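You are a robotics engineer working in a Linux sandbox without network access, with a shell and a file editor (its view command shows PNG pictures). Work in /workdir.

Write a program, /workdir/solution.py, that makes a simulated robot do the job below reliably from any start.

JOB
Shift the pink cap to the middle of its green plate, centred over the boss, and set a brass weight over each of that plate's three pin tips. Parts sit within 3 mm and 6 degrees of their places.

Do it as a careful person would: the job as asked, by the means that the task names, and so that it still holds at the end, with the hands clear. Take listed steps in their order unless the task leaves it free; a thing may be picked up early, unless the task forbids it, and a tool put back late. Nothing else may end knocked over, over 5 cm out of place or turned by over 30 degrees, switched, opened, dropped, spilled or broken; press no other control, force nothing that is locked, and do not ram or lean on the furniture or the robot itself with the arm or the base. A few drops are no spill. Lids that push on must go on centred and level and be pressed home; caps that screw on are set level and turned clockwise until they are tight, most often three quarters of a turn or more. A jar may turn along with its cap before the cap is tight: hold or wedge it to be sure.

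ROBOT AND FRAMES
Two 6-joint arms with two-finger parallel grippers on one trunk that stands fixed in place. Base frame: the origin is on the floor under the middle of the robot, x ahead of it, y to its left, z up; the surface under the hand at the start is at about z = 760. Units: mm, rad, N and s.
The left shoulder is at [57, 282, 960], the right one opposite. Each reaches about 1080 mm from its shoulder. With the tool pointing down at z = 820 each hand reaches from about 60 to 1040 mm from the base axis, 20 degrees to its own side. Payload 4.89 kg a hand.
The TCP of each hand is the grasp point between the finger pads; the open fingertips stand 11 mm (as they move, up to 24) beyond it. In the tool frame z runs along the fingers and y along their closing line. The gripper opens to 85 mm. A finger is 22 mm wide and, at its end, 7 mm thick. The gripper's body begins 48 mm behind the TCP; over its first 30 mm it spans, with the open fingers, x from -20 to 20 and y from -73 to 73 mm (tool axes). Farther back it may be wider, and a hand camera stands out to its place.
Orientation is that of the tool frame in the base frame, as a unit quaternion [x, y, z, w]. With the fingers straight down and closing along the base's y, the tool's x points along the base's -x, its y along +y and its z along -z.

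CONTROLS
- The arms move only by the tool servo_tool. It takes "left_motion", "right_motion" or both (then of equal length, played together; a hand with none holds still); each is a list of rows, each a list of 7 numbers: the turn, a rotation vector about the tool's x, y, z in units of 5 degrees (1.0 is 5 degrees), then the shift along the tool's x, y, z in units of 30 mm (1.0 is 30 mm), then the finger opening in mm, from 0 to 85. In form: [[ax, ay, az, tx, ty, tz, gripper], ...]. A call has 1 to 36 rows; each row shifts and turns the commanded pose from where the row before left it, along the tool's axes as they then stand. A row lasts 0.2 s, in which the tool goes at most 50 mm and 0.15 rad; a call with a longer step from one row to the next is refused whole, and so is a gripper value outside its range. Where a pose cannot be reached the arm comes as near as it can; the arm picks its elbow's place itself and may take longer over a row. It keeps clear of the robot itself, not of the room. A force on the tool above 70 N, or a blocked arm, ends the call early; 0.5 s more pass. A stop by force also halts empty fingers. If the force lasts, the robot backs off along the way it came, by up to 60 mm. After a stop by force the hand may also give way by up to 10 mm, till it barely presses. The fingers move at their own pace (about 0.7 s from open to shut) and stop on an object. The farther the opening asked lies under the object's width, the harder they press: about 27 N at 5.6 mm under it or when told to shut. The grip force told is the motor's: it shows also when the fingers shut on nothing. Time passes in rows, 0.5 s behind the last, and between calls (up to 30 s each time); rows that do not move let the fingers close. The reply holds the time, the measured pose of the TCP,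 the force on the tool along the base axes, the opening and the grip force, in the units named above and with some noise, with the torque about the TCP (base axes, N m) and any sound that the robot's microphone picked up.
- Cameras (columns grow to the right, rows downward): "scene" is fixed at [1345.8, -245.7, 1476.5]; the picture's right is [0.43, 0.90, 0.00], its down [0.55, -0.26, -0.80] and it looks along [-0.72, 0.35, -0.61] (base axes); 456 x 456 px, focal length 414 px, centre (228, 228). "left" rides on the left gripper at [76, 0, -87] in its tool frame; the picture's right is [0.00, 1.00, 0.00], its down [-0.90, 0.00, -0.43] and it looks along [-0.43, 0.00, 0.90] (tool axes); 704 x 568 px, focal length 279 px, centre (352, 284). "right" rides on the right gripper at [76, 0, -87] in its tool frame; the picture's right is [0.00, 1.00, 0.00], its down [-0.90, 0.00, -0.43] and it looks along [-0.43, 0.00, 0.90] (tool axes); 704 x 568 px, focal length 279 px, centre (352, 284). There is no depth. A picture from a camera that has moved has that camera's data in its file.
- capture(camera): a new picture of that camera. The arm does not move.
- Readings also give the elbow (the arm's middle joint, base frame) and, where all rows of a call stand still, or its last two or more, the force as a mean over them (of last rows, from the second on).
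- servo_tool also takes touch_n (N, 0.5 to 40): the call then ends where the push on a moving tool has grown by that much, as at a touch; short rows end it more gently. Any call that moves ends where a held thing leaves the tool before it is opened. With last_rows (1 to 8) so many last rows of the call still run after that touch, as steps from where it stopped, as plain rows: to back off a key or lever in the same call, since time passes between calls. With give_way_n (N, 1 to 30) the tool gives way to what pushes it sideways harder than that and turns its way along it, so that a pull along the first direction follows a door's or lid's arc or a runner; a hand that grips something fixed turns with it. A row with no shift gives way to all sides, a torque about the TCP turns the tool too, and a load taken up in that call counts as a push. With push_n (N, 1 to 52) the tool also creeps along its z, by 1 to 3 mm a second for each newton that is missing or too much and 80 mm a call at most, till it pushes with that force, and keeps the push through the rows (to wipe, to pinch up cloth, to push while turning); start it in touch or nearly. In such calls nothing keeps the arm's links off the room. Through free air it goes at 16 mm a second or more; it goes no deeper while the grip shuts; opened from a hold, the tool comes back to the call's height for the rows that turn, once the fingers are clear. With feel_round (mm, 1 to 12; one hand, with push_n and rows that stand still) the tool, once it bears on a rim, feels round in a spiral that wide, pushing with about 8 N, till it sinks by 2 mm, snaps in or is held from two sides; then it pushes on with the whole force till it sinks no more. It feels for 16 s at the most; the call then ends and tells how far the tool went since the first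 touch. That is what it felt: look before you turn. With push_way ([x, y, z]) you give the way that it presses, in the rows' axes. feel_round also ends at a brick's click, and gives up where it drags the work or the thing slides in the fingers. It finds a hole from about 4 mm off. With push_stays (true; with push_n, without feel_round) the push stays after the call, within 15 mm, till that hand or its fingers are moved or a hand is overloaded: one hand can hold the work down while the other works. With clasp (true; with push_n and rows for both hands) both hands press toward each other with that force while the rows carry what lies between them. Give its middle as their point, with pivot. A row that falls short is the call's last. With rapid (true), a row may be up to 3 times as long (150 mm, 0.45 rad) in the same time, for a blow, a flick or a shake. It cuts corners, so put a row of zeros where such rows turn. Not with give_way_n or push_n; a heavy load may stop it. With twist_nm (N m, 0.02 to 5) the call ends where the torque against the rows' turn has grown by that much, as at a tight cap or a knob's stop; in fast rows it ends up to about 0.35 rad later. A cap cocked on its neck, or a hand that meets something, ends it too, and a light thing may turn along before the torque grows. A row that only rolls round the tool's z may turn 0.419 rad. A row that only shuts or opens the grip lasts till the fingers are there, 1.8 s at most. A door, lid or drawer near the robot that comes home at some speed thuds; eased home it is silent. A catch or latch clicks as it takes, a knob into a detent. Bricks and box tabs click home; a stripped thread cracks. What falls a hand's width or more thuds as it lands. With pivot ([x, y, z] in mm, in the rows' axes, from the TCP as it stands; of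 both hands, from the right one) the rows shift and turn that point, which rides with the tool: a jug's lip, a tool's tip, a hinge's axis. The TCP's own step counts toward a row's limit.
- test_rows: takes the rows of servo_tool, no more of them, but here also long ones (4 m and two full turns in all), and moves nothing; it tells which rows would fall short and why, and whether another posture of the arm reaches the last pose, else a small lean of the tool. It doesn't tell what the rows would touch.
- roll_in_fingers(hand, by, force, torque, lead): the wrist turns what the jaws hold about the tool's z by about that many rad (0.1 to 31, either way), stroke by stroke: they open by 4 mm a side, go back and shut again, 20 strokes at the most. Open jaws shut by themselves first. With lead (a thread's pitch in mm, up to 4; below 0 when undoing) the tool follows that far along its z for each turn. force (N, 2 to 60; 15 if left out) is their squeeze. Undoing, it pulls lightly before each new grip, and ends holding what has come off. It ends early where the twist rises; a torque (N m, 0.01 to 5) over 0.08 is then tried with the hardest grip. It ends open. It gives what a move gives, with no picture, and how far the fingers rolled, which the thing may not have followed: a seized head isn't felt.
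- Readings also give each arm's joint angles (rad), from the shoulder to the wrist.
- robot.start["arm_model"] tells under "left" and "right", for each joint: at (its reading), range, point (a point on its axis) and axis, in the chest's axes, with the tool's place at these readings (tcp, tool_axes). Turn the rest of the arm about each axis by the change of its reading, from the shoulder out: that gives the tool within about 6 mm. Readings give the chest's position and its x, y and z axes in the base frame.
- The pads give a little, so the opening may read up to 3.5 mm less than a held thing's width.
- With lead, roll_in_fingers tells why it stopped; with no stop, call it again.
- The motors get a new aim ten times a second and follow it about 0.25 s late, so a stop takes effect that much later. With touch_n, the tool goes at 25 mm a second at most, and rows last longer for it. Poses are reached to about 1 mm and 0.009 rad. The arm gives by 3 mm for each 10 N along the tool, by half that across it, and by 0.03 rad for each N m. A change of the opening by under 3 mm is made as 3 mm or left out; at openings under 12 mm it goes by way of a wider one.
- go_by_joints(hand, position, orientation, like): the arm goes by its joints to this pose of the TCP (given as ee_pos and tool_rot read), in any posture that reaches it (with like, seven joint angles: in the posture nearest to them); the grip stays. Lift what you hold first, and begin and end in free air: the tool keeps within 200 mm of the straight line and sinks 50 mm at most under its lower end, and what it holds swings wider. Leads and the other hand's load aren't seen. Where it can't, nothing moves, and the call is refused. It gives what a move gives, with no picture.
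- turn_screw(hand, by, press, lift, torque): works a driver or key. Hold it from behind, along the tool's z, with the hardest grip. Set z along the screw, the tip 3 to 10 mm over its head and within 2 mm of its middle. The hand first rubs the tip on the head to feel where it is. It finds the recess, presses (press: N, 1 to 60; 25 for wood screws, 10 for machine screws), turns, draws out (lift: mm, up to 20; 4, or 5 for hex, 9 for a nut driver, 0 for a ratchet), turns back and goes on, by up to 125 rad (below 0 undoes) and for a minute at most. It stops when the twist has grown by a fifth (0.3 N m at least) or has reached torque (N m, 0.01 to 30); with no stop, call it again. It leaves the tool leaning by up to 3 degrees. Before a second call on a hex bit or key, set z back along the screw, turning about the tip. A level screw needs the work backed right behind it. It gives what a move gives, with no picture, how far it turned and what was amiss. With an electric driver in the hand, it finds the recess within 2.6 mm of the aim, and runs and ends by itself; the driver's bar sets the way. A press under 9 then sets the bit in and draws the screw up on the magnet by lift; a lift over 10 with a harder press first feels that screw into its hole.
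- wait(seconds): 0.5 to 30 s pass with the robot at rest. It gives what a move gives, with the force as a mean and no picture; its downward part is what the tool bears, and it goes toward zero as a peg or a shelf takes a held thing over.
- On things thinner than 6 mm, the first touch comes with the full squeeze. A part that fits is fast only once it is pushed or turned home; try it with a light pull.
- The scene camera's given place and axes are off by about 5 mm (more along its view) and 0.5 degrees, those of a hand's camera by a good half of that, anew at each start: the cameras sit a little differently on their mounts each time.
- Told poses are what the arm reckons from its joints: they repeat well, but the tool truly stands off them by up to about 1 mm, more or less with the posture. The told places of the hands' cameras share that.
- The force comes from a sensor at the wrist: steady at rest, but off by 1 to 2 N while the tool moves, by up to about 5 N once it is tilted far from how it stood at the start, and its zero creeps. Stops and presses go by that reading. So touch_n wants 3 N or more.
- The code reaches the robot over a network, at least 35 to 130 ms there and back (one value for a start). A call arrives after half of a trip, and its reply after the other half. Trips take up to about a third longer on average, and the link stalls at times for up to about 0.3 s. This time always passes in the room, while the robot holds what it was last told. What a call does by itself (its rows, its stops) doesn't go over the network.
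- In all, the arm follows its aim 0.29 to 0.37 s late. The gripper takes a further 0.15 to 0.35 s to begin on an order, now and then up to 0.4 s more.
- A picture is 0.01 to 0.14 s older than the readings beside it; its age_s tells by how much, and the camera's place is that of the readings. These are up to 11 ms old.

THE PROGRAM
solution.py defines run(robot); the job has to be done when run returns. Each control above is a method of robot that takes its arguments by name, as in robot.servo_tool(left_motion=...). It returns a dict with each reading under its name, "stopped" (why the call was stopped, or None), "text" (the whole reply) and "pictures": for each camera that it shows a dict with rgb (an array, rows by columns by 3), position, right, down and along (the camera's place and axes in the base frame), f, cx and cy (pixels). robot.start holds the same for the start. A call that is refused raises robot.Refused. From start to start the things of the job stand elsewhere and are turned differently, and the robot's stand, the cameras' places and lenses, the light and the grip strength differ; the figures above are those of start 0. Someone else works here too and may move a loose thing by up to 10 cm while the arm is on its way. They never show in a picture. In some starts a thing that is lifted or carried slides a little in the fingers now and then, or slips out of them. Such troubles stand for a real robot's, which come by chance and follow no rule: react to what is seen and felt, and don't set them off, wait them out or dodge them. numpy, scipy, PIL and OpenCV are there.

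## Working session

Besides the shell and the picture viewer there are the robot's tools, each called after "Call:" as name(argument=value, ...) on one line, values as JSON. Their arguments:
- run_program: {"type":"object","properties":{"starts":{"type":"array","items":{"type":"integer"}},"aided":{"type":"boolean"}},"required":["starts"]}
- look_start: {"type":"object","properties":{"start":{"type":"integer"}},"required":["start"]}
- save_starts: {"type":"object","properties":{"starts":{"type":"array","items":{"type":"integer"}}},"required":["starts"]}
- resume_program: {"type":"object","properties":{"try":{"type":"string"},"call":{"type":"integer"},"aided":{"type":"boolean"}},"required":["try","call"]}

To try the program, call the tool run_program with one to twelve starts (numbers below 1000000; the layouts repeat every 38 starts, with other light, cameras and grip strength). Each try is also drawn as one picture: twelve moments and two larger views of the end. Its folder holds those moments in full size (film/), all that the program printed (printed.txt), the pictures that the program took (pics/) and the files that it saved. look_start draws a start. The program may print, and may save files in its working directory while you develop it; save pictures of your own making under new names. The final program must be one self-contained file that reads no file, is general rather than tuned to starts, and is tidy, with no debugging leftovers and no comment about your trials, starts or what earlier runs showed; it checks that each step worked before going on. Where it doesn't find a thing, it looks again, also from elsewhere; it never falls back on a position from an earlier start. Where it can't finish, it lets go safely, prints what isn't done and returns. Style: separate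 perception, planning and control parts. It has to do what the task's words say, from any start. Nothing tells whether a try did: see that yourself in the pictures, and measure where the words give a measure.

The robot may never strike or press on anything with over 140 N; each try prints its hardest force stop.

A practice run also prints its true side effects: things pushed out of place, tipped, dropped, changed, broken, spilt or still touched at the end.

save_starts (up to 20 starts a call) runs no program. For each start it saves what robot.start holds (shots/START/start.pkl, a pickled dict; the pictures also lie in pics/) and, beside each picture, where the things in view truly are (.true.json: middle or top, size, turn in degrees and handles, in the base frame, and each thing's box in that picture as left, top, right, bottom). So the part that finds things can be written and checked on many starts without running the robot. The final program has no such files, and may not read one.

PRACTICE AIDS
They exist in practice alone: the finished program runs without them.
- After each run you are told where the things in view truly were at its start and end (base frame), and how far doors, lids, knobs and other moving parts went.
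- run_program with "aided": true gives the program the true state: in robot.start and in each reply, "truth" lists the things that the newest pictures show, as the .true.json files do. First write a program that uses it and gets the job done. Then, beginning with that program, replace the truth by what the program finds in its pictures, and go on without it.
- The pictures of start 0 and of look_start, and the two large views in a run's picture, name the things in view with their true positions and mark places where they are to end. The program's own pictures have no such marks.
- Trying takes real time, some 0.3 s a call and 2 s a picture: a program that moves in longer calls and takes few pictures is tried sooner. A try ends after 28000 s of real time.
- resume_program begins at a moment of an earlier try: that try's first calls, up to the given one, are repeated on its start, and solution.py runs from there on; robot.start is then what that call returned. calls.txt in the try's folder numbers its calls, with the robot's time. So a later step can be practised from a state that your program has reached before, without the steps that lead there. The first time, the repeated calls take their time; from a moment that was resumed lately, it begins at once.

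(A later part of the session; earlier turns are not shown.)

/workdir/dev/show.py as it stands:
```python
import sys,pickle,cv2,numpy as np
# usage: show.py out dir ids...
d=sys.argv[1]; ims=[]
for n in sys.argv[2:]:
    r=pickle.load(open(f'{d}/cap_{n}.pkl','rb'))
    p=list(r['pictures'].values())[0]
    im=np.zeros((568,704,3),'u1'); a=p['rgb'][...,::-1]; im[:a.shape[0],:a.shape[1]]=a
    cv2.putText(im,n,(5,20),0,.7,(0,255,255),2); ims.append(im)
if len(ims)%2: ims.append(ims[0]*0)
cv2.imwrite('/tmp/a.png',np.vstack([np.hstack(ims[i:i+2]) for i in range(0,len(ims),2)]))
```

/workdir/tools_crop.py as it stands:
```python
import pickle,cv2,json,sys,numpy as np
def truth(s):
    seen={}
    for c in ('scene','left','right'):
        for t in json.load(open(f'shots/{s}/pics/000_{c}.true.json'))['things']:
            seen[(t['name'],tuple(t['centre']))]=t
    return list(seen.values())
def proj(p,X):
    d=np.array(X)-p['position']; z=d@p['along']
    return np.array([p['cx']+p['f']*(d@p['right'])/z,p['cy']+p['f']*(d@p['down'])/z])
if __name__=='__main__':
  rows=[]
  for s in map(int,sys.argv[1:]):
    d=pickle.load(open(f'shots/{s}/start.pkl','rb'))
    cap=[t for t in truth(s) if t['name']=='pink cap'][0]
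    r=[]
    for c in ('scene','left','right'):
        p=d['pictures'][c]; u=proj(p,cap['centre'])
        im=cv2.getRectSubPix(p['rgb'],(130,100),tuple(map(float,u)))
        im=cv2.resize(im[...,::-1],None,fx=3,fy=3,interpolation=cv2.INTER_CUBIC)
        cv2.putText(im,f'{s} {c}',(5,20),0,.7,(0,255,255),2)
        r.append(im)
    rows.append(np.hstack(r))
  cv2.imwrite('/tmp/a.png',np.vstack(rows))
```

View /tmp/a.png

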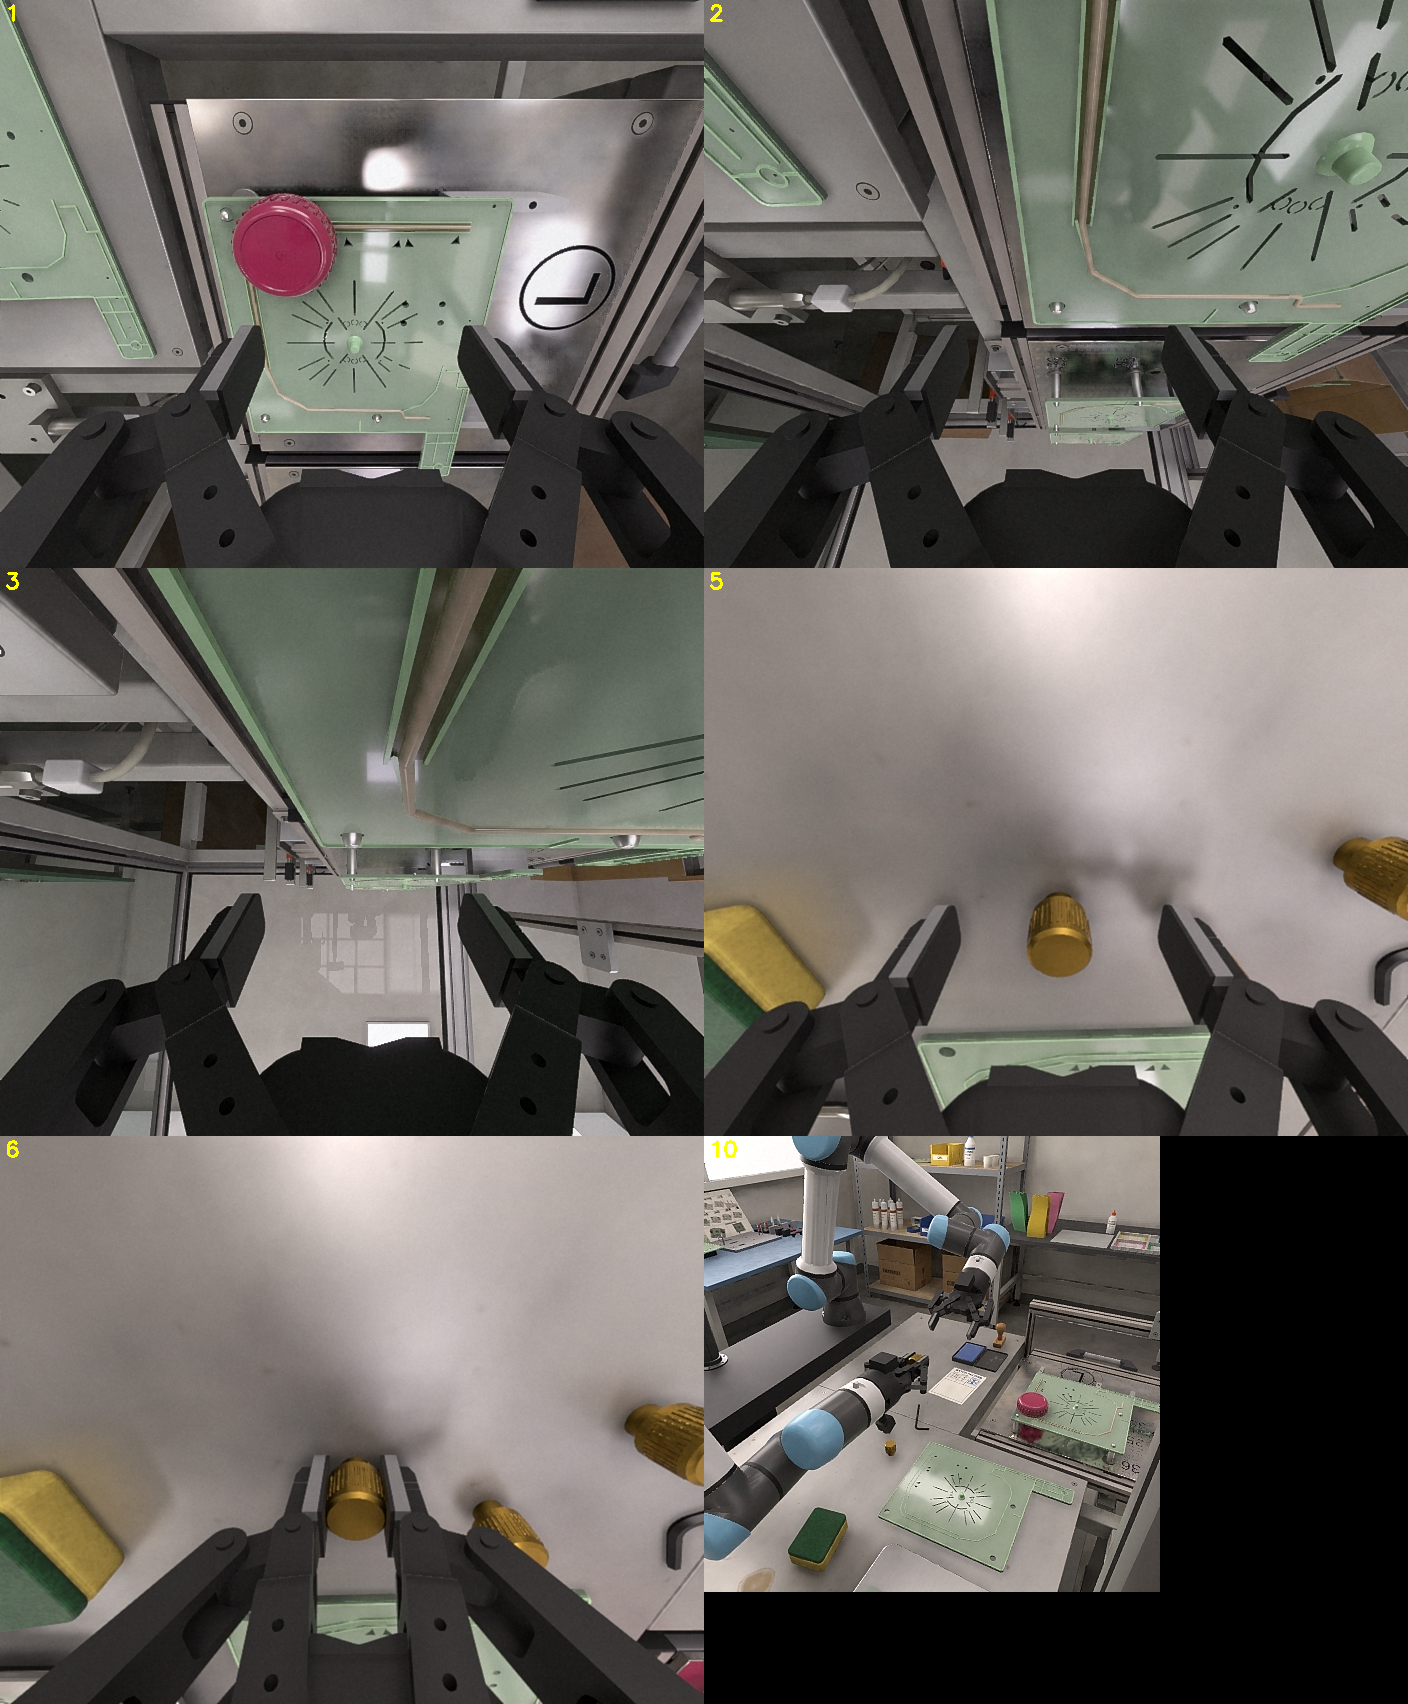

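```bash
cd /workdir; python3 - <<'E'
import pickle,cv2,numpy as np
def L(n): return list(pickle.load(open(f'runs/004_start1/cap_{n}.pkl','rb'))['pictures'].values())[0]
def crop(n,u,v,s=4,w=100): return cv2.resize(cv2.getRectSubPix(L(n)['rgb'],(w,w),(u,v))[...,::-1],None,fx=s,fy=s,interpolation=cv2.INTER_CUBIC)
from tools_crop import proj
u=proj(L(11),[600,10,1000]);print(u)
a=np.hstack([crop(11,*map(float,u)),crop(3,352,270),crop(3,625,272)])
b=np.hstack([crop(5,655,305),crop(6,505,400),crop(2,645,157)])
cv2.imwrite('/tmp/b.png',np.vstack([a,b]))
E
python3 dev/show.py runs/004_start1 9 11
```

```text
[354.06279217 322.64751429]
```

View /tmp/b.png

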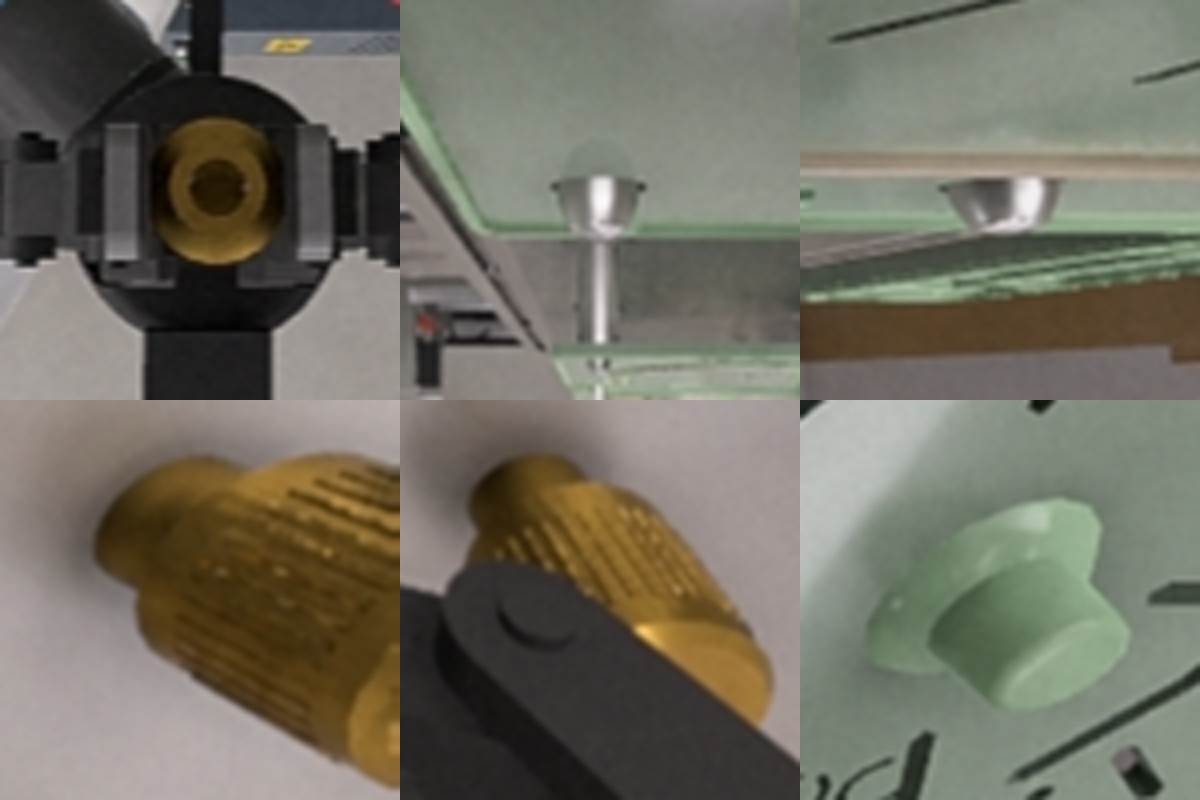

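View /tmp/a.png

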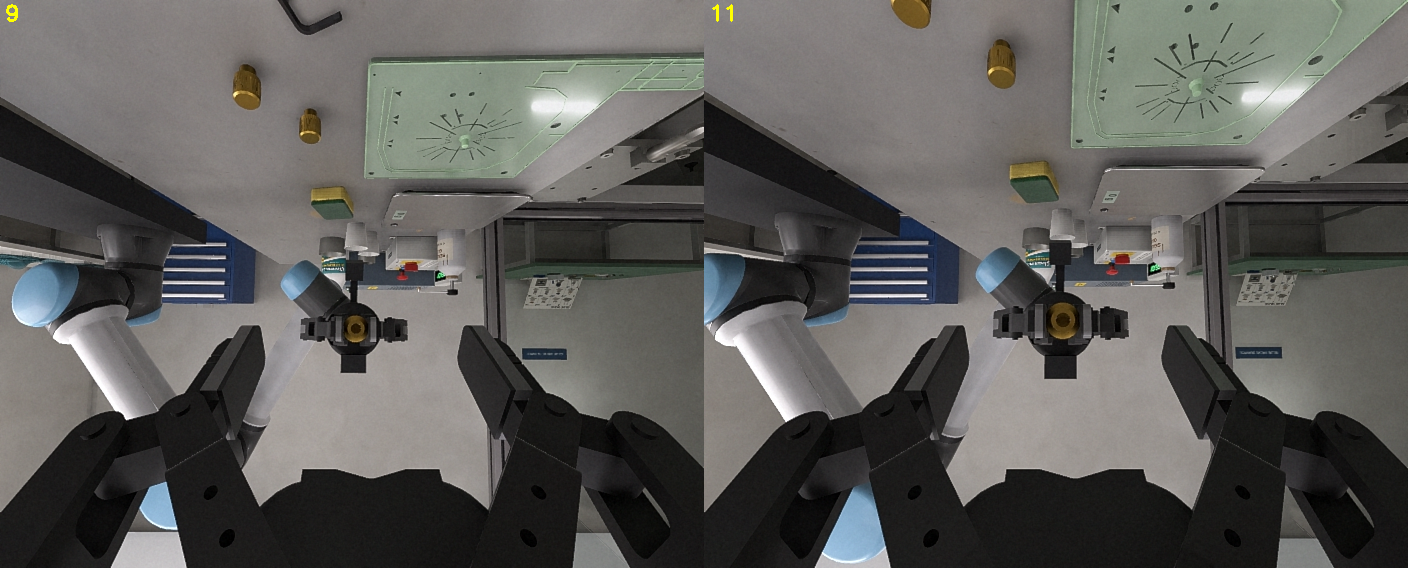

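```bash
cd /workdir; python3 - <<'E'
import pickle,cv2,numpy as np
ims=[]
for s in [19,16,12,4,24,30]:
    d=pickle.load(open(f'shots/{s}/start.pkl','rb'))
    im=d['pictures']['scene']['rgb'][...,::-1].copy(); cv2.putText(im,str(s),(5,20),0,.7,(0,255,255),2); ims.append(im)
cv2.imwrite('/tmp/a.png',np.vstack([np.hstack(ims[:3]),np.hstack(ims[3:])]))
ims=[]
for s,c in [(4,'left'),(6,'left'),(8,'right'),(18,'left')]:
    d=pickle.load(open(f'shots/{s}/start.pkl','rb'))
    im=d['pictures'][c]['rgb'][...,::-1].copy(); cv2.putText(im,str(s),(5,20),0,.7,(0,255,255),2); ims.append(im)
cv2.imwrite('/tmp/b.png',np.vstack([np.hstack(ims[:2]),np.hstack(ims[2:])]))
E
```

```text
(no output)
```

View /tmp/a.png

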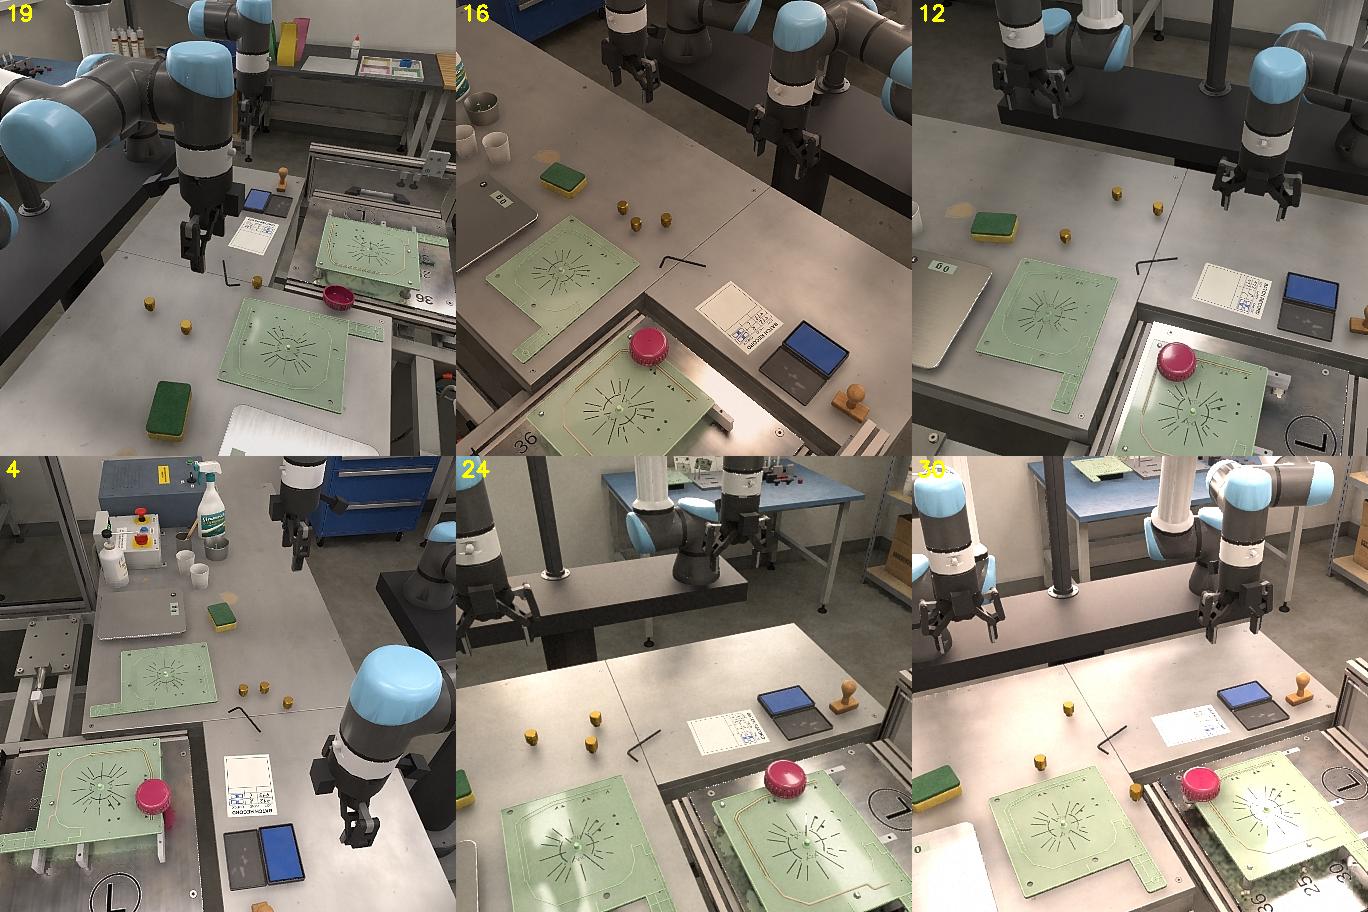

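View /tmp/b.png

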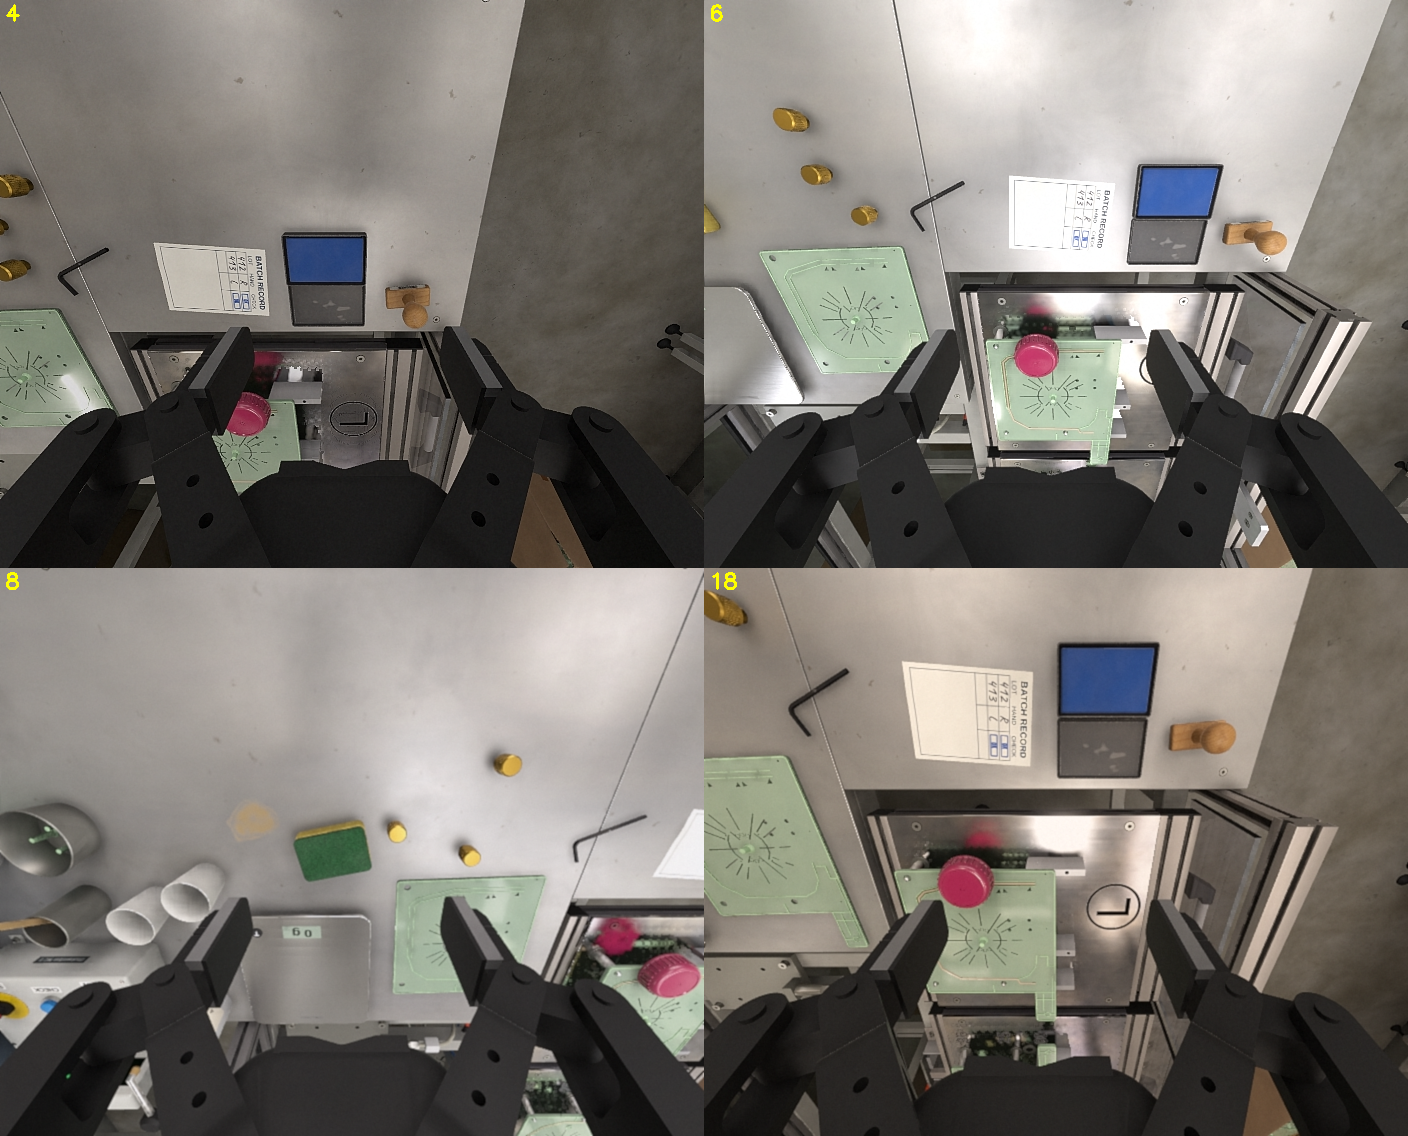

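```bash
cd /workdir; cat > dev/kin.py <<'E'
import numpy as np, pickle
from scipy.spatial.transform import Rotation as Rot
UP=np.array([0,0,1.])
def unit(v): return v/np.linalg.norm(v)
def tool(yaw=0, tilt=0, roll=0):
    return (Rot.from_euler('z', yaw, degrees=True)*Rot.from_euler('y', -tilt, degrees=True)).as_matrix()@np.diag([-1., 1., -1.])@Rot.from_euler('z', roll, degrees=True).as_matrix()
class Arm:
    def __init__(s,start,side):
        m=start['arm_model'][side]; P=np.array(m['point'])+start['chest position']; tcp=np.array(m['tcp'])+start['chest position']
        n=unit(np.array(m['axis'][1])); flat=lambda v:v-n*(v@n)
        s.base=P[0]; s.upper=np.linalg.norm(flat(P[3]-P[1])); s.fore=np.linalg.norm(flat(P[4]-P[3]))
        z=np.array(m['tool_axes'][2]); a=unit(np.array(m['axis'][5]))
        s.hand=(tcp-P[5])@z; w=tcp-z*s.hand; s.link=abs((w-P[5])@a); s.side=(w-s.base)@n
    def ik(s,p,R):
        z=R[:,2]; w=p-z*s.hand-s.base
        h=np.arctan2(w[1],w[0])-np.arcsin(s.side/np.hypot(w[0],w[1]))
        e=np.array([np.cos(h),np.sin(h),0]); n=np.cross(UP,e)
        a=unit(np.cross(z,n)); w1=w-s.link*a-s.side*n
        d=np.linalg.norm(w1)
        j7=np.arctan2(a@R[:,1],-a@R[:,0])
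        return dict(h=h,margin=s.upper+s.fore-d,j7=j7,w1=w1+s.base+s.side*n,a=a,elbow=np.arccos(np.clip((d*d-s.upper**2-s.fore**2)/2/s.upper/s.fore,-1,1)),j6=np.arccos(z@n))
if __name__=='__main__':
    st=pickle.load(open('shots/1/start.pkl','rb'))
    A={h:Arm(st,h) for h in ('left','right')}
    for h in A: print(vars(A[h]))
    for i in (1,2,3,8,9):
        r=pickle.load(open(f'runs/004_start1/cap_{i}.pkl','rb'))
        for h in A:
            if h+'_ee_pos' not in r: print(r.keys()); break
            k=A[h].ik(np.array(r[h+'_ee_pos']),Rot.from_quat(r[h+'_tool_rot']).as_matrix())
            print(h,r[h+'_joint angles'],np.round([k['h'],k['elbow'],k['j6'],k['j7'],k['margin']],3))
    for off in [(0,50),(0,0),(0,-50),(0,-100),(0,-150),(50,0),(50,-100)]:
      for pin in [(1075,134),(1075,252)]:
        p=np.array([pin[0]+off[0],pin[1]+off[1],826.])
        out=[]
        for h in A:
          for th in (45,50,55):
            c=[(A[h].ik(p,tool(y,th,180)),y) for y in range(-70,70)]
            c=[(round(k['margin'],1),y) for k,y in c if abs(k['j7'])<2.93]
            out.append((h[0],th,*map(float,max(c))))
        print(off,pin,out)
E
python3 dev/kin.py
```

```text
{'base': array([ 60. , 419.9, 960. ]), 'upper': np.float64(424.9832350308411), 'fore': np.float64(392.03317167815896), 'hand': np.float64(241.99075999999997), 'link': np.float64(99.9412456180588), 'side': np.float64(-134.04850419448)}
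{'base': array([  60. , -420.1,  960. ]), 'upper': np.float64(425.0382983345326), 'fore': np.float64(392.011247904468), 'hand': np.float64(242.0792), 'link': np.float64(100.05347755434467), 'side': np.float64(134.04392241746123)}
dict_keys(['stopped', 'text', 'taken', 'truth', 'pictures'])
dict_keys(['stopped', 'text', 'taken', 'truth', 'pictures'])
dict_keys(['stopped', 'text', 'taken', 'truth', 'pictures'])
dict_keys(['stopped', 'text', 'taken', 'truth', 'pictures'])
dict_keys(['stopped', 'text', 'taken', 'truth', 'pictures'])
(0, 50) (1075, 134) [('l', 45, 26.6, -20.0), ('l', 50, 33.2, -21.0), ('l', 55, 36.6, -23.0), ('r', 45, -114.3, 39.0), ('r', 50, -107.7, 40.0), ('r', 55, -104.2, 42.0)]
(0, 50) (1075, 252) [('l', 45, 47.0, -14.0), ('l', 50, 53.5, -15.0), ('l', 55, 57.3, -16.0), ('r', 45, -179.5, 44.0), ('r', 50, -173.2, 46.0), ('r', 55, -169.3, 47.0)]
(0, 0) (1075, 134) [('l', 45, 13.9, -23.0), ('l', 50, 20.5, -24.0), ('l', 55, 23.9, -26.0), ('r', 45, -89.3, 37.0), ('r', 50, -82.7, 38.0), ('r', 55, -79.3, 40.0)]
(0, 0) (1075, 252) [('l', 45, 39.8, -17.0), ('l', 50, 46.4, -18.0), ('l', 55, 50.2, -19.0), ('r', 45, -150.9, 42.0), ('r', 50, -144.3, 43.0), ('r', 55, -140.8, 45.0)]
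(0, -50) (1075, 134) [('l', 45, -1.1, -26.0), ('l', 50, 5.5, -27.0), ('l', 55, 9.4, -28.0), ('r', 45, -65.7, 34.0), ('r', 50, -59.5, 36.0), ('r', 55, -55.6, 37.0)]
(0, -50) (1075, 252) [('l', 45, 30.5, -19.0), ('l', 50, 37.1, -20.0), ('l', 55, 40.6, -22.0), ('r', 45, -123.8, 40.0), ('r', 50, -117.2, 41.0), ('r', 55, -113.7, 43.0)]
(0, -100) (1075, 134) [('l', 45, -17.9, -28.0), ('l', 50, -11.6, -30.0), ('l', 55, -7.8, -31.0), ('r', 45, -44.2, 32.0), ('r', 50, -37.7, 33.0), ('r', 55, -34.2, 35.0)]
(0, -100) (1075, 252) [('l', 45, 18.7, -22.0), ('l', 50, 25.3, -23.0), ('l', 55, 28.7, -25.0), ('r', 45, -98.2, 38.0), ('r', 50, -91.6, 39.0), ('r', 55, -87.7, 40.0)]
(0, -150) (1075, 134) [('l', 45, -37.0, -31.0), ('l', 50, -30.4, -32.0), ('l', 55, -26.9, -34.0), ('r', 45, -24.4, 29.0), ('r', 50, -18.1, 31.0), ('r', 55, -14.3, 32.0)]
(0, -150) (1075, 252) [('l', 45, 4.6, -25.0), ('l', 50, 11.1, -26.0), ('l', 55, 15.0, -27.0), ('r', 45, -74.0, 35.0), ('r', 50, -67.4, 36.0), ('r', 55, -63.9, 38.0)]
(50, 0) (1075, 134) [('l', 45, -35.1, -23.0), ('l', 50, -28.5, -24.0), ('l', 55, -24.7, -25.0), ('r', 45, -133.9, 36.0), ('r', 50, -127.3, 37.0), ('r', 55, -123.8, 39.0)]
(50, 0) (1075, 252) [('l', 45, -10.3, -17.0), ('l', 50, -3.7, -18.0), ('l', 55, 0.1, -19.0), ('r', 45, -193.3, 41.0), ('r', 50, -186.7, 42.0), ('r', 55, -183.2, 44.0)]
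(50, -100) (1075, 134) [('l', 45, -65.5, -28.0), ('l', 50, -58.9, -29.0), ('l', 55, -55.5, -31.0), ('r', 45, -90.6, 31.0), ('r', 50, -84.0, 32.0), ('r', 55, -80.5, 34.0)]
(50, -100) (1075, 252) [('l', 45, -30.5, -22.0), ('l', 50, -23.9, -23.0), ('l', 55, -20.0, -24.0), ('r', 45, -142.5, 37.0), ('r', 50, -135.9, 38.0), ('r', 55, -132.4, 40.0)]
```

```bash
cd /workdir; cat > dev/lib1.py <<'E'
import numpy as np, pickle
from scipy.spatial.transform import Rotation as Rot
np.set_printoptions(suppress=True,precision=2,linewidth=200)
def tool(yaw=0, tilt=0, roll=0): return np.array([yaw,tilt,roll],float)
def mat(a):
    return (Rot.from_euler('z', a[0], degrees=True)*Rot.from_euler('y', -a[1], degrees=True)).as_matrix()@np.diag([-1., 1., -1.])@Rot.from_euler('z', a[2], degrees=True).as_matrix()
class Bot:
    def __init__(s, robot):
        s.r = robot; s.last = robot.start; s.grip = {h: 85 for h in ('left','right')}
        s.n=0; s.aim={h:s.pose(h) for h in s.grip}; s.ang={h:tool() for h in s.grip}
    def pose(s, h):
        return np.array(s.last[h+'_ee_pos'], float), Rot.from_quat(s.last[h+'_tool_rot']).as_matrix()
    def play(s,h,poses,**kw):
        rows=[]; p0,R0=s.aim[h]
        for p,R in poses:
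            rows.append([float(x) for x in [*(np.degrees(Rot.from_matrix(R0.T@R).as_rotvec())/5), *(R0.T@(p-p0)/30), s.grip[h]]]); p0,R0=p,R
        s.aim[h]=(p0,R0)
        for i in range(0, len(rows), 36):
            s.last = s.r.servo_tool(**{h+'_motion': rows[i:i+36]}, **kw)
            if s.last['stopped']: print('stopped', s.last['stopped']); s.aim[h]=s.pose(h); break
    def err(s,h,p,R):
        q,Q=s.pose(h); return q-p, np.degrees(Rot.from_matrix(Q@R.T).as_rotvec())
    def move(s, h, p, a=None, step=45., settle=0, **kw):
        a0=s.ang[h]; a=a0 if a is None else a; p=np.array(p,float); p0=s.aim[h][0]
        n=int(np.ceil(max(np.linalg.norm(p-p0)/step, np.abs(a-a0).sum()/7.5,1)*1.5))
        t=np.arange(1,n+1)/n; t=t*t*(3-2*t)
        s.play(h,[(p0+(p-p0)*u,mat(a0+(a-a0)*u)) for u in t],**kw); s.ang[h]=a
        print(h,'to',p,a,'err',*s.err(h,p,mat(a)),'F', s.last[h+'_contact_force'],s.last['clock'],'J',s.last[h+'_joint angles'], 'short' if 'short' in s.last['text'].replace('short fix','') else '')
        for i in range(settle):
            q,Q=s.pose(h); P,R=s.aim[h]
            s.play(h,[(P+p-q,mat(a)@Q.T@R)]*2)
            print('    settle',*s.err(h,p,mat(a)))
    def set_grip(s, h, g):
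        s.grip[h] = g
        s.last = s.r.servo_tool(**{h+'_motion': [[0,0,0,0,0,0,g]]*3})
        print(h, 'grip', g, s.last[h+'_opening'], s.last[h+'_finger_force'])
    def cap(s, c, name=None):
        r = s.r.capture(camera=c); r['read']=s.last
        s.n+=1
        pickle.dump(r, open(f'cap_{name or s.n}.pkl','wb'))
        return r['pictures'][c]
E
cat dev/lib1.py > solution.py; cat >> solution.py <<'E'
def run(robot):
    b = Bot(robot)
    hk=[t for t in robot.start['truth'] if t['name']=='hex key'][0]
    o=np.array(hk['centre'])-[650,65,762]
    for p,a in [((900,226,1000),(0,0,0)),((980,226,900),(0,0,0)),((930,150,860),(0,0,0)),((960,226,900),(0,0,90)),((960,226,900),(0,0,-90)),
                ((960,226,900),(-30,0,-150)),((1000,226,880),(-30,20,-180)),((1070,134,850),(-35,45,-180)),((1050,144,840),(-35,45,-180)),((1050,262,840),(-30,45,-180)),((850,150,840),(-40,45,-180)),((950,240,850),(-30,45,-180)),((900,226,950),(-30,20,-180)),((900,226,950),(0,0,0))]:
        b.move('left',np.array(p)+o,tool(*a),settle=2); b.cap('left')
E
```

```text
(no output)
```

Call:
run_program(starts=[36,37], aided=true)

```text
start 36: the program ran to its end; ended at 84 s after 57 calls; force stops 0; side effects: none; picture: runs/005_start36/film.png
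truly, at the start (base frame, mm): pink cap middle [797.0, 42.0, 773.0], turned -1.0 degrees; brass weight middle [499.0, -102.0, 775.0], turned 113.0 degrees; brass weight middle [421.0, -58.0, 775.0], turned 108.0 degrees; brass weight middle [403.0, 23.0, 775.0], turned -86.0 degrees; batch card middle [565.0, 235.0, 760.0], its own corners [[508.0, 165.0, 760.0], [612.0, 157.0, 760.0], [623.0, 305.0, 760.0], [518.0, 312.0, 760.0]], 100% lying open; ink pad middle [565.0, 395.0, 768.0], turned -90.0 degrees; sponge middle [560.0, -320.0, 776.0]; rubber stamp middle [585.0, 510.0, 799.0], turned -85.0 degrees; glued left-hand green plate middle [917.0, 226.0, 805.0], turned -90.0 degrees; blank left-hand green plate middle [773.0, -111.0, 767.0], turned -88.0 degrees; hex key middle [550.0, 65.0, 762.0], turned -65.0 degrees; short fixture drawer middle [891.0, 355.0, 750.0], slid to 0.0 (shut 0.0, open 420.0); bench scale tare button middle [701.0, -446.0, 779.0], slid to -0.0 (shut 0.0, open 2.0); sample cup middle [610.0, -510.0, 793.0], turned -90.0 degrees; bench scale middle [800.0, -375.0, 769.0], turned -90.0 degrees
truly, at the end (base frame, mm): pink cap middle [797.0, 42.0, 773.0], turned -1.0 degrees; brass weight middle [499.0, -102.0, 775.0], turned 113.0 degrees; brass weight middle [421.0, -58.0, 775.0], turned 108.0 degrees; brass weight middle [403.0, 23.0, 775.0], turned -86.0 degrees; glued left-hand green plate middle [917.0, 226.0, 805.0], turned -90.0 degrees; short fixture drawer middle [891.0, 355.0, 750.0], slid to 0.0 (shut 0.0, open 420.0); batch card middle [565.0, 235.0, 760.0], its own corners [[508.0, 165.0, 760.0], [612.0, 157.0, 760.0], [623.0, 305.0, 760.0], [518.0, 312.0, 760.0]], 100% lying open; sponge middle [560.0, -320.0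, 776.0]; ink pad middle [565.0, 395.0, 768.0], turned -90.0 degrees; hex key middle [550.0, 65.0, 762.0], turned -65.0 degrees; blank left-hand green plate middle [773.0, -111.0, 767.0], turned -88.0 degrees; bench scale tare button middle [701.0, -446.0, 779.0], slid to -0.0 (shut 0.0, open 2.0); sample cup middle [610.0, -510.0, 793.0], turned -90.0 degrees; bench scale middle [800.0, -375.0, 769.0], turned -90.0 degrees
truly, parts that move: short fixture drawer slides from 0 (shut) to 420 (open) mm: 0 at the start, 0 to 0 on the way, 0 at the end; bench scale tare button slides from 0 (shut) to 2 (open) mm: -0 at the start, -0 to -0 on the way, -0 at the end
 0.   0. -90.] err [0.3 0.1 0.1] [ 0.08  0.08 -0.16] F [-0.2, 0.3, -0.2] 28.4 J [0.075, 0.89, 0.0, 0.899, 1.787, 1.573, 1.642] 
    settle [0.3 0.2 0.2] [-0.16 -0.32  0.32]
    settle [ 0.1  0.  -0.6] [ 0.08  0.08 -0.16]
left to [860. 226. 900.] [ -30.    0. -150.] err [ 0.1 -0.2 -0.6] [ 0.02  0.26 -0.1 ] F [0.5, -1.2, 0.6] 35.4 J [0.075, 0.89, 0.0, 0.901, 1.787, 1.571, 2.168] 
    settle [-0.1 -0.1  0.6] [-0.17 -0.3  -0.1 ]
    settle [ 0.2  0.6 -0.4] [0.02 0.26 0.41]
left to [900. 226. 880.] [ -30.   20. -180.] err [ 0.6  0.  -0.1] [ 0.31 -0.12  0.04] F [0.0, -1.6, 1.0] 40.9 J [0.026, 0.853, 0.0, 1.145, 2.311, 1.41, 2.669] 
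    settle [-0.5  0.3  0. ] [-0.25  0.03  0.05]
    settle [ 0.7  0.  -0.3] [-0.25  0.03  0.05]
left to [970. 134. 850.] [ -35.   45. -180.] err [ 0.1 -0.1 -0.4] [ 0.23  0.03 -0.19] F [0.5, -2.4, 1.2] 45.5 J [0.07, 1.07, 0.0, 1.058, 2.834, 1.199, 2.735] 
    settle [0.1 0.2 0.5] [-0.31  0.25  0.32]
    settle [-0.1  0.1 -0.6] [ 0.   -0.55 -0.09]
left to [950. 144. 840.] [ -35.   45. -180.] err [ 0.8  0.6 -0.5] [ 0.16 -0.06 -0.08] F [0.7, -3.4, 1.6] 49.3 J [0.058, 1.037, 0.0, 1.161, 2.902, 1.192, 2.726] 
    settle [-0.8 -0.1  0.6] [ 0.23  0.03 -0.19]
    settle [ 0.3 -0.4 -0.3] [-0.31  0.25  0.32]
left to [950. 262. 840.] [ -30.   45. -180.] err [ 0.1  0.5 -0.9] [-0.01 -0.05  0.01] F [0.3, -2.9, 1.1] 53.5 J [-0.084, 0.983, 0.0, 1.279, 2.951, 1.154, 2.686] 
    settle [-0.2 -0.7  0.2] [-0.04 -0.16  0.02]
    settle [0.  0.5 0.4] [-0.04 -0.16  0.02]
left to [750. 150. 840.] [ -40.   45. -180.] err [ 0.8 -0.3  0. ] [0.18 0.04 0.2 ] F [1.1, -2.7, 1.7] 58.6 J [0.049, 0.716, 0.0, 1.862, 3.252, 1.133, 2.649] 
    settle [-0.5  0.3 -0.2] [-0.01 -0.37 -0.35]
    settle [ 0.4 -0.2 -0.2] [-0.4   0.25  0.19]
left to [850. 240. 850.] [ -30.   45. -180.] err [ 0.   0.3 -0.2] [-0.28 -0.14 -0.34] F [0.8, -2.7, 1.1] 63.0 J [-0.065, 0.801, 0.0, 1.641, 3.136, 1.162, 2.7] 
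    settle [-0.1  0.1 -0.1] [0.53 0.11 0.35]
    settle [ 0.7  0.  -0.3] [-0.2  -0.22  0.34]
left to [800. 226. 950.] [ -30.   20. -180.] err [ 0.4  0.3 -0.5] [-0.06 -0.14  0.09] F [1.0, -1.2, 0.1] 67.4 J [0.028, 0.56, 0.0, 1.473, 2.346, 1.407, 2.674] 
    settle [ 0.4  0.3 -0.4] [-0.06 -0.14  0.09]
    settle [ 0.2 -0.7  0.5] [0.06 0.32 0.1 ]
left to [800. 226. 950.] [0. 0. 0.] err [-0.6 -0.3  0.3] [ 0.11 -0.34  0.23] F [-0.1, -0.5, 0.5] 80.9 J [0.082, 0.691, 0.0, 1.126, 1.824, 1.573, 0.086] 
    settle [ 0.5 -0.7  0.5] [-0.23  0.34 -0.34]
    settle [-0.3  0.5 -0.6] [0.34 0.11 0.23]

start 37: the program ran to its end; ended at 78 s after 57 calls; force stops 0; side effects: none; picture: runs/005_start37/film.png
truly, at the start (base frame, mm): pink cap middle [813.0, -5.0, 773.0], turned -50.0 degrees; brass weight middle [557.0, -99.0, 775.0], turned 61.0 degrees; brass weight middle [530.0, -192.0, 775.0], turned 9.0 degrees; brass weight middle [470.0, -114.0, 775.0], turned -42.0 degrees; batch card middle [565.0, 185.0, 760.0], its own corners [[508.0, 115.0, 760.0], [612.0, 107.0, 760.0], [623.0, 255.0, 760.0], [518.0, 262.0, 760.0]], 100% lying open; ink pad middle [565.0, 345.0, 768.0], turned -90.0 degrees; hex key middle [550.0, 15.0, 762.0], turned -65.0 degrees; sponge middle [560.0, -370.0, 776.0]; rubber stamp middle [585.0, 460.0, 799.0], turned -85.0 degrees; blank left-hand green plate middle [773.0, -161.0, 767.0], turned -88.0 degrees
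truly, at the end (base frame, mm): pink cap middle [813.0, -5.0, 773.0], turned -50.0 degrees; brass weight middle [557.0, -99.0, 775.0], turned 61.0 degrees; brass weight middle [530.0, -192.0, 775.0], turned 9.0 degrees; brass weight middle [470.0, -114.0, 775.0], turned -42.0 degrees; glued left-hand green plate middle [917.0, 176.0, 805.0], turned -90.0 degrees; short fixture drawer middle [891.0, 305.0, 750.0], slid to 0.0 (shut 0.0, open 420.0); batch card middle [565.0, 185.0, 760.0], its own corners [[508.0, 115.0, 760.0], [612.0, 107.0, 760.0], [623.0, 255.0, 760.0], [518.0, 262.0, 760.0]], 100% lying open; ink pad middle [565.0, 345.0, 768.0], turned -90.0 degrees; hex key middle [550.0, 15.0, 762.0], turned -65.0 degrees; sponge middle [560.0, -370.0, 776.0]; blank left-hand green plate middle [773.0, -161.0, 767.0], turned -88.0 degrees; rubber stamp middle [585.0, 460.0, 799.0], turned -85.0 degrees
truly, parts that move: short fixture drawer slides from 0 (shut) to 420 (open) mm: 0 at the start, 0 to 0 on the way, 0 at the end
.] [  0.   0. -90.] err [0.2 0.  0.2] [ 0.    0.16 -0.16] F [0.3, -0.2, -0.3] 27.3 J [0.134, 0.93, 0.0, 0.824, 1.751, 1.571, 1.703] 
    settle [-0.2  0.1  0.1] [-0.   -0.16  0.32]
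    settle [-0.2  0.   0. ] [-0.   -0.16 -0.32]
left to [860. 176. 900.] [ -30.    0. -150.] err [-0.2 -0.2  0.3] [ 0.1  -0.06 -0.26] F [-0.1, 0.2, 0.0] 33.9 J [0.136, 0.927, 0.0, 0.833, 1.759, 1.571, 2.227] 
    settle [ 0.4  0.  -0.7] [ 0.1  -0.06  0.25]
    settle [-0.5  0.3  0.6] [ 0.1  -0.06  0.25]
left to [900. 176. 880.] [ -30.   20. -180.] err [0.1 0.3 0. ] [-0.15 -0.11 -0.03] F [-0.7, 0.1, -1.1] 38.8 J [0.087, 0.881, 0.0, 1.096, 2.299, 1.422, 2.728] 
    settle [0.  0.2 0.1] [-0.13 -0.12 -0.14]
    settle [0.2 0.  0.1] [0.22 0.18 0.39]
left to [970.  84. 850.] [ -35.   45. -180.] err [ 0.4 -0.1  0.7] [-0.1  -0.09  0.2 ] F [-1.6, 0.8, -1.3] 43.0 J [0.133, 1.107, 0.0, 0.986, 2.819, 1.239, 2.793] 
    settle [ 0.2  0.3 -0.9] [-0.16 -0.07  0.05]
    settle [-0.7  0.4 -0.1] [ 0.3  -0.04 -0.43]
left to [950.  94. 840.] [ -35.   45. -180.] err [0.3 0.2 0. ] [-0.13  0.03  0.04] F [-1.1, -0.2, -1.8] 46.4 J [0.122, 1.07, 0.0, 1.096, 2.892, 1.232, 2.786] 
    settle [0.4 0.1 0.2] [-0.13  0.03  0.04]
    settle [-0.4  0.  -0.7] [ 0.32 -0.11  0.11]
left to [950. 212. 840.] [ -30.   45. -180.] err [ 0.2  0.2 -0.5] [-0.22  0.16  0.04] F [-0.5, -0.1, -1.3] 50.2 J [-0.016, 0.998, 0.0, 1.244, 2.951, 1.197, 2.744] 
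    settle [ 0.3  0.1 -0.4] [-0.12  0.13  0.08]
    settle [0.1 0.3 0.7] [ 0.31 -0.41 -0.08]
left to [750. 100. 840.] [ -40.   45. -180.] err [-0.1 -0.2  0. ] [0.16 0.16 0.04] F [-0.6, 0.0, -1.9] 54.8 J [0.134, 0.744, 0.0, 1.808, 3.248, 1.185, 2.719] 
    settle [-0.1  0.2 -0.1] [-0.2  -0.09  0.07]
    settle [-0.1  0.2 -0.1] [-0.2  -0.09  0.07]
left to [850. 190. 850.] [ -30.   45. -180.] err [-0.1  0.4 -0.3] [-0.26  0.28 -0.12] F [-1.2, 0.3, -1.3] 58.7 J [0.014, 0.819, 0.0, 1.602, 3.135, 1.213, 2.766] 
    settle [ 0.2 -0.6  0.4] [ 0.21 -0.38 -0.12]
    settle [ 0.4  0.3 -0.2] [0.28 0.18 0.37]
left to [800. 176. 950.] [ -30.   20. -180.] err [ 0.1 -0.2  0.2] [0.03 0.21 0.11] F [-0.4, -0.1, -1.0] 62.8 J [0.101, 0.59, 0.0, 1.419, 2.325, 1.431, 2.744] 
    settle [ 0.  -0.2 -0.3] [-0.07 -0.25 -0.01]
    settle [0.1 0.4 0. ] [0.03 0.21 0.11]
left to [800. 176. 950.] [0. 0. 0.] err [0.1 0.2 0.3] [ 0.   -0.23 -0.11] F [0.1, 0.1, -0.4] 75.7 J [0.145, 0.731, 0.0, 1.056, 1.792, 1.571, 0.145] 
    settle [0.2 0.2 0.5] [ 0.    0.34 -0.11]
    settle [-0.1  0.4 -0.8] [ 0.   -0.23  0.46]
```

```bash
cd /workdir; python3 dev/show.py runs/005_start36 1 2 4 7 9 10
```

```text
(no output)
```

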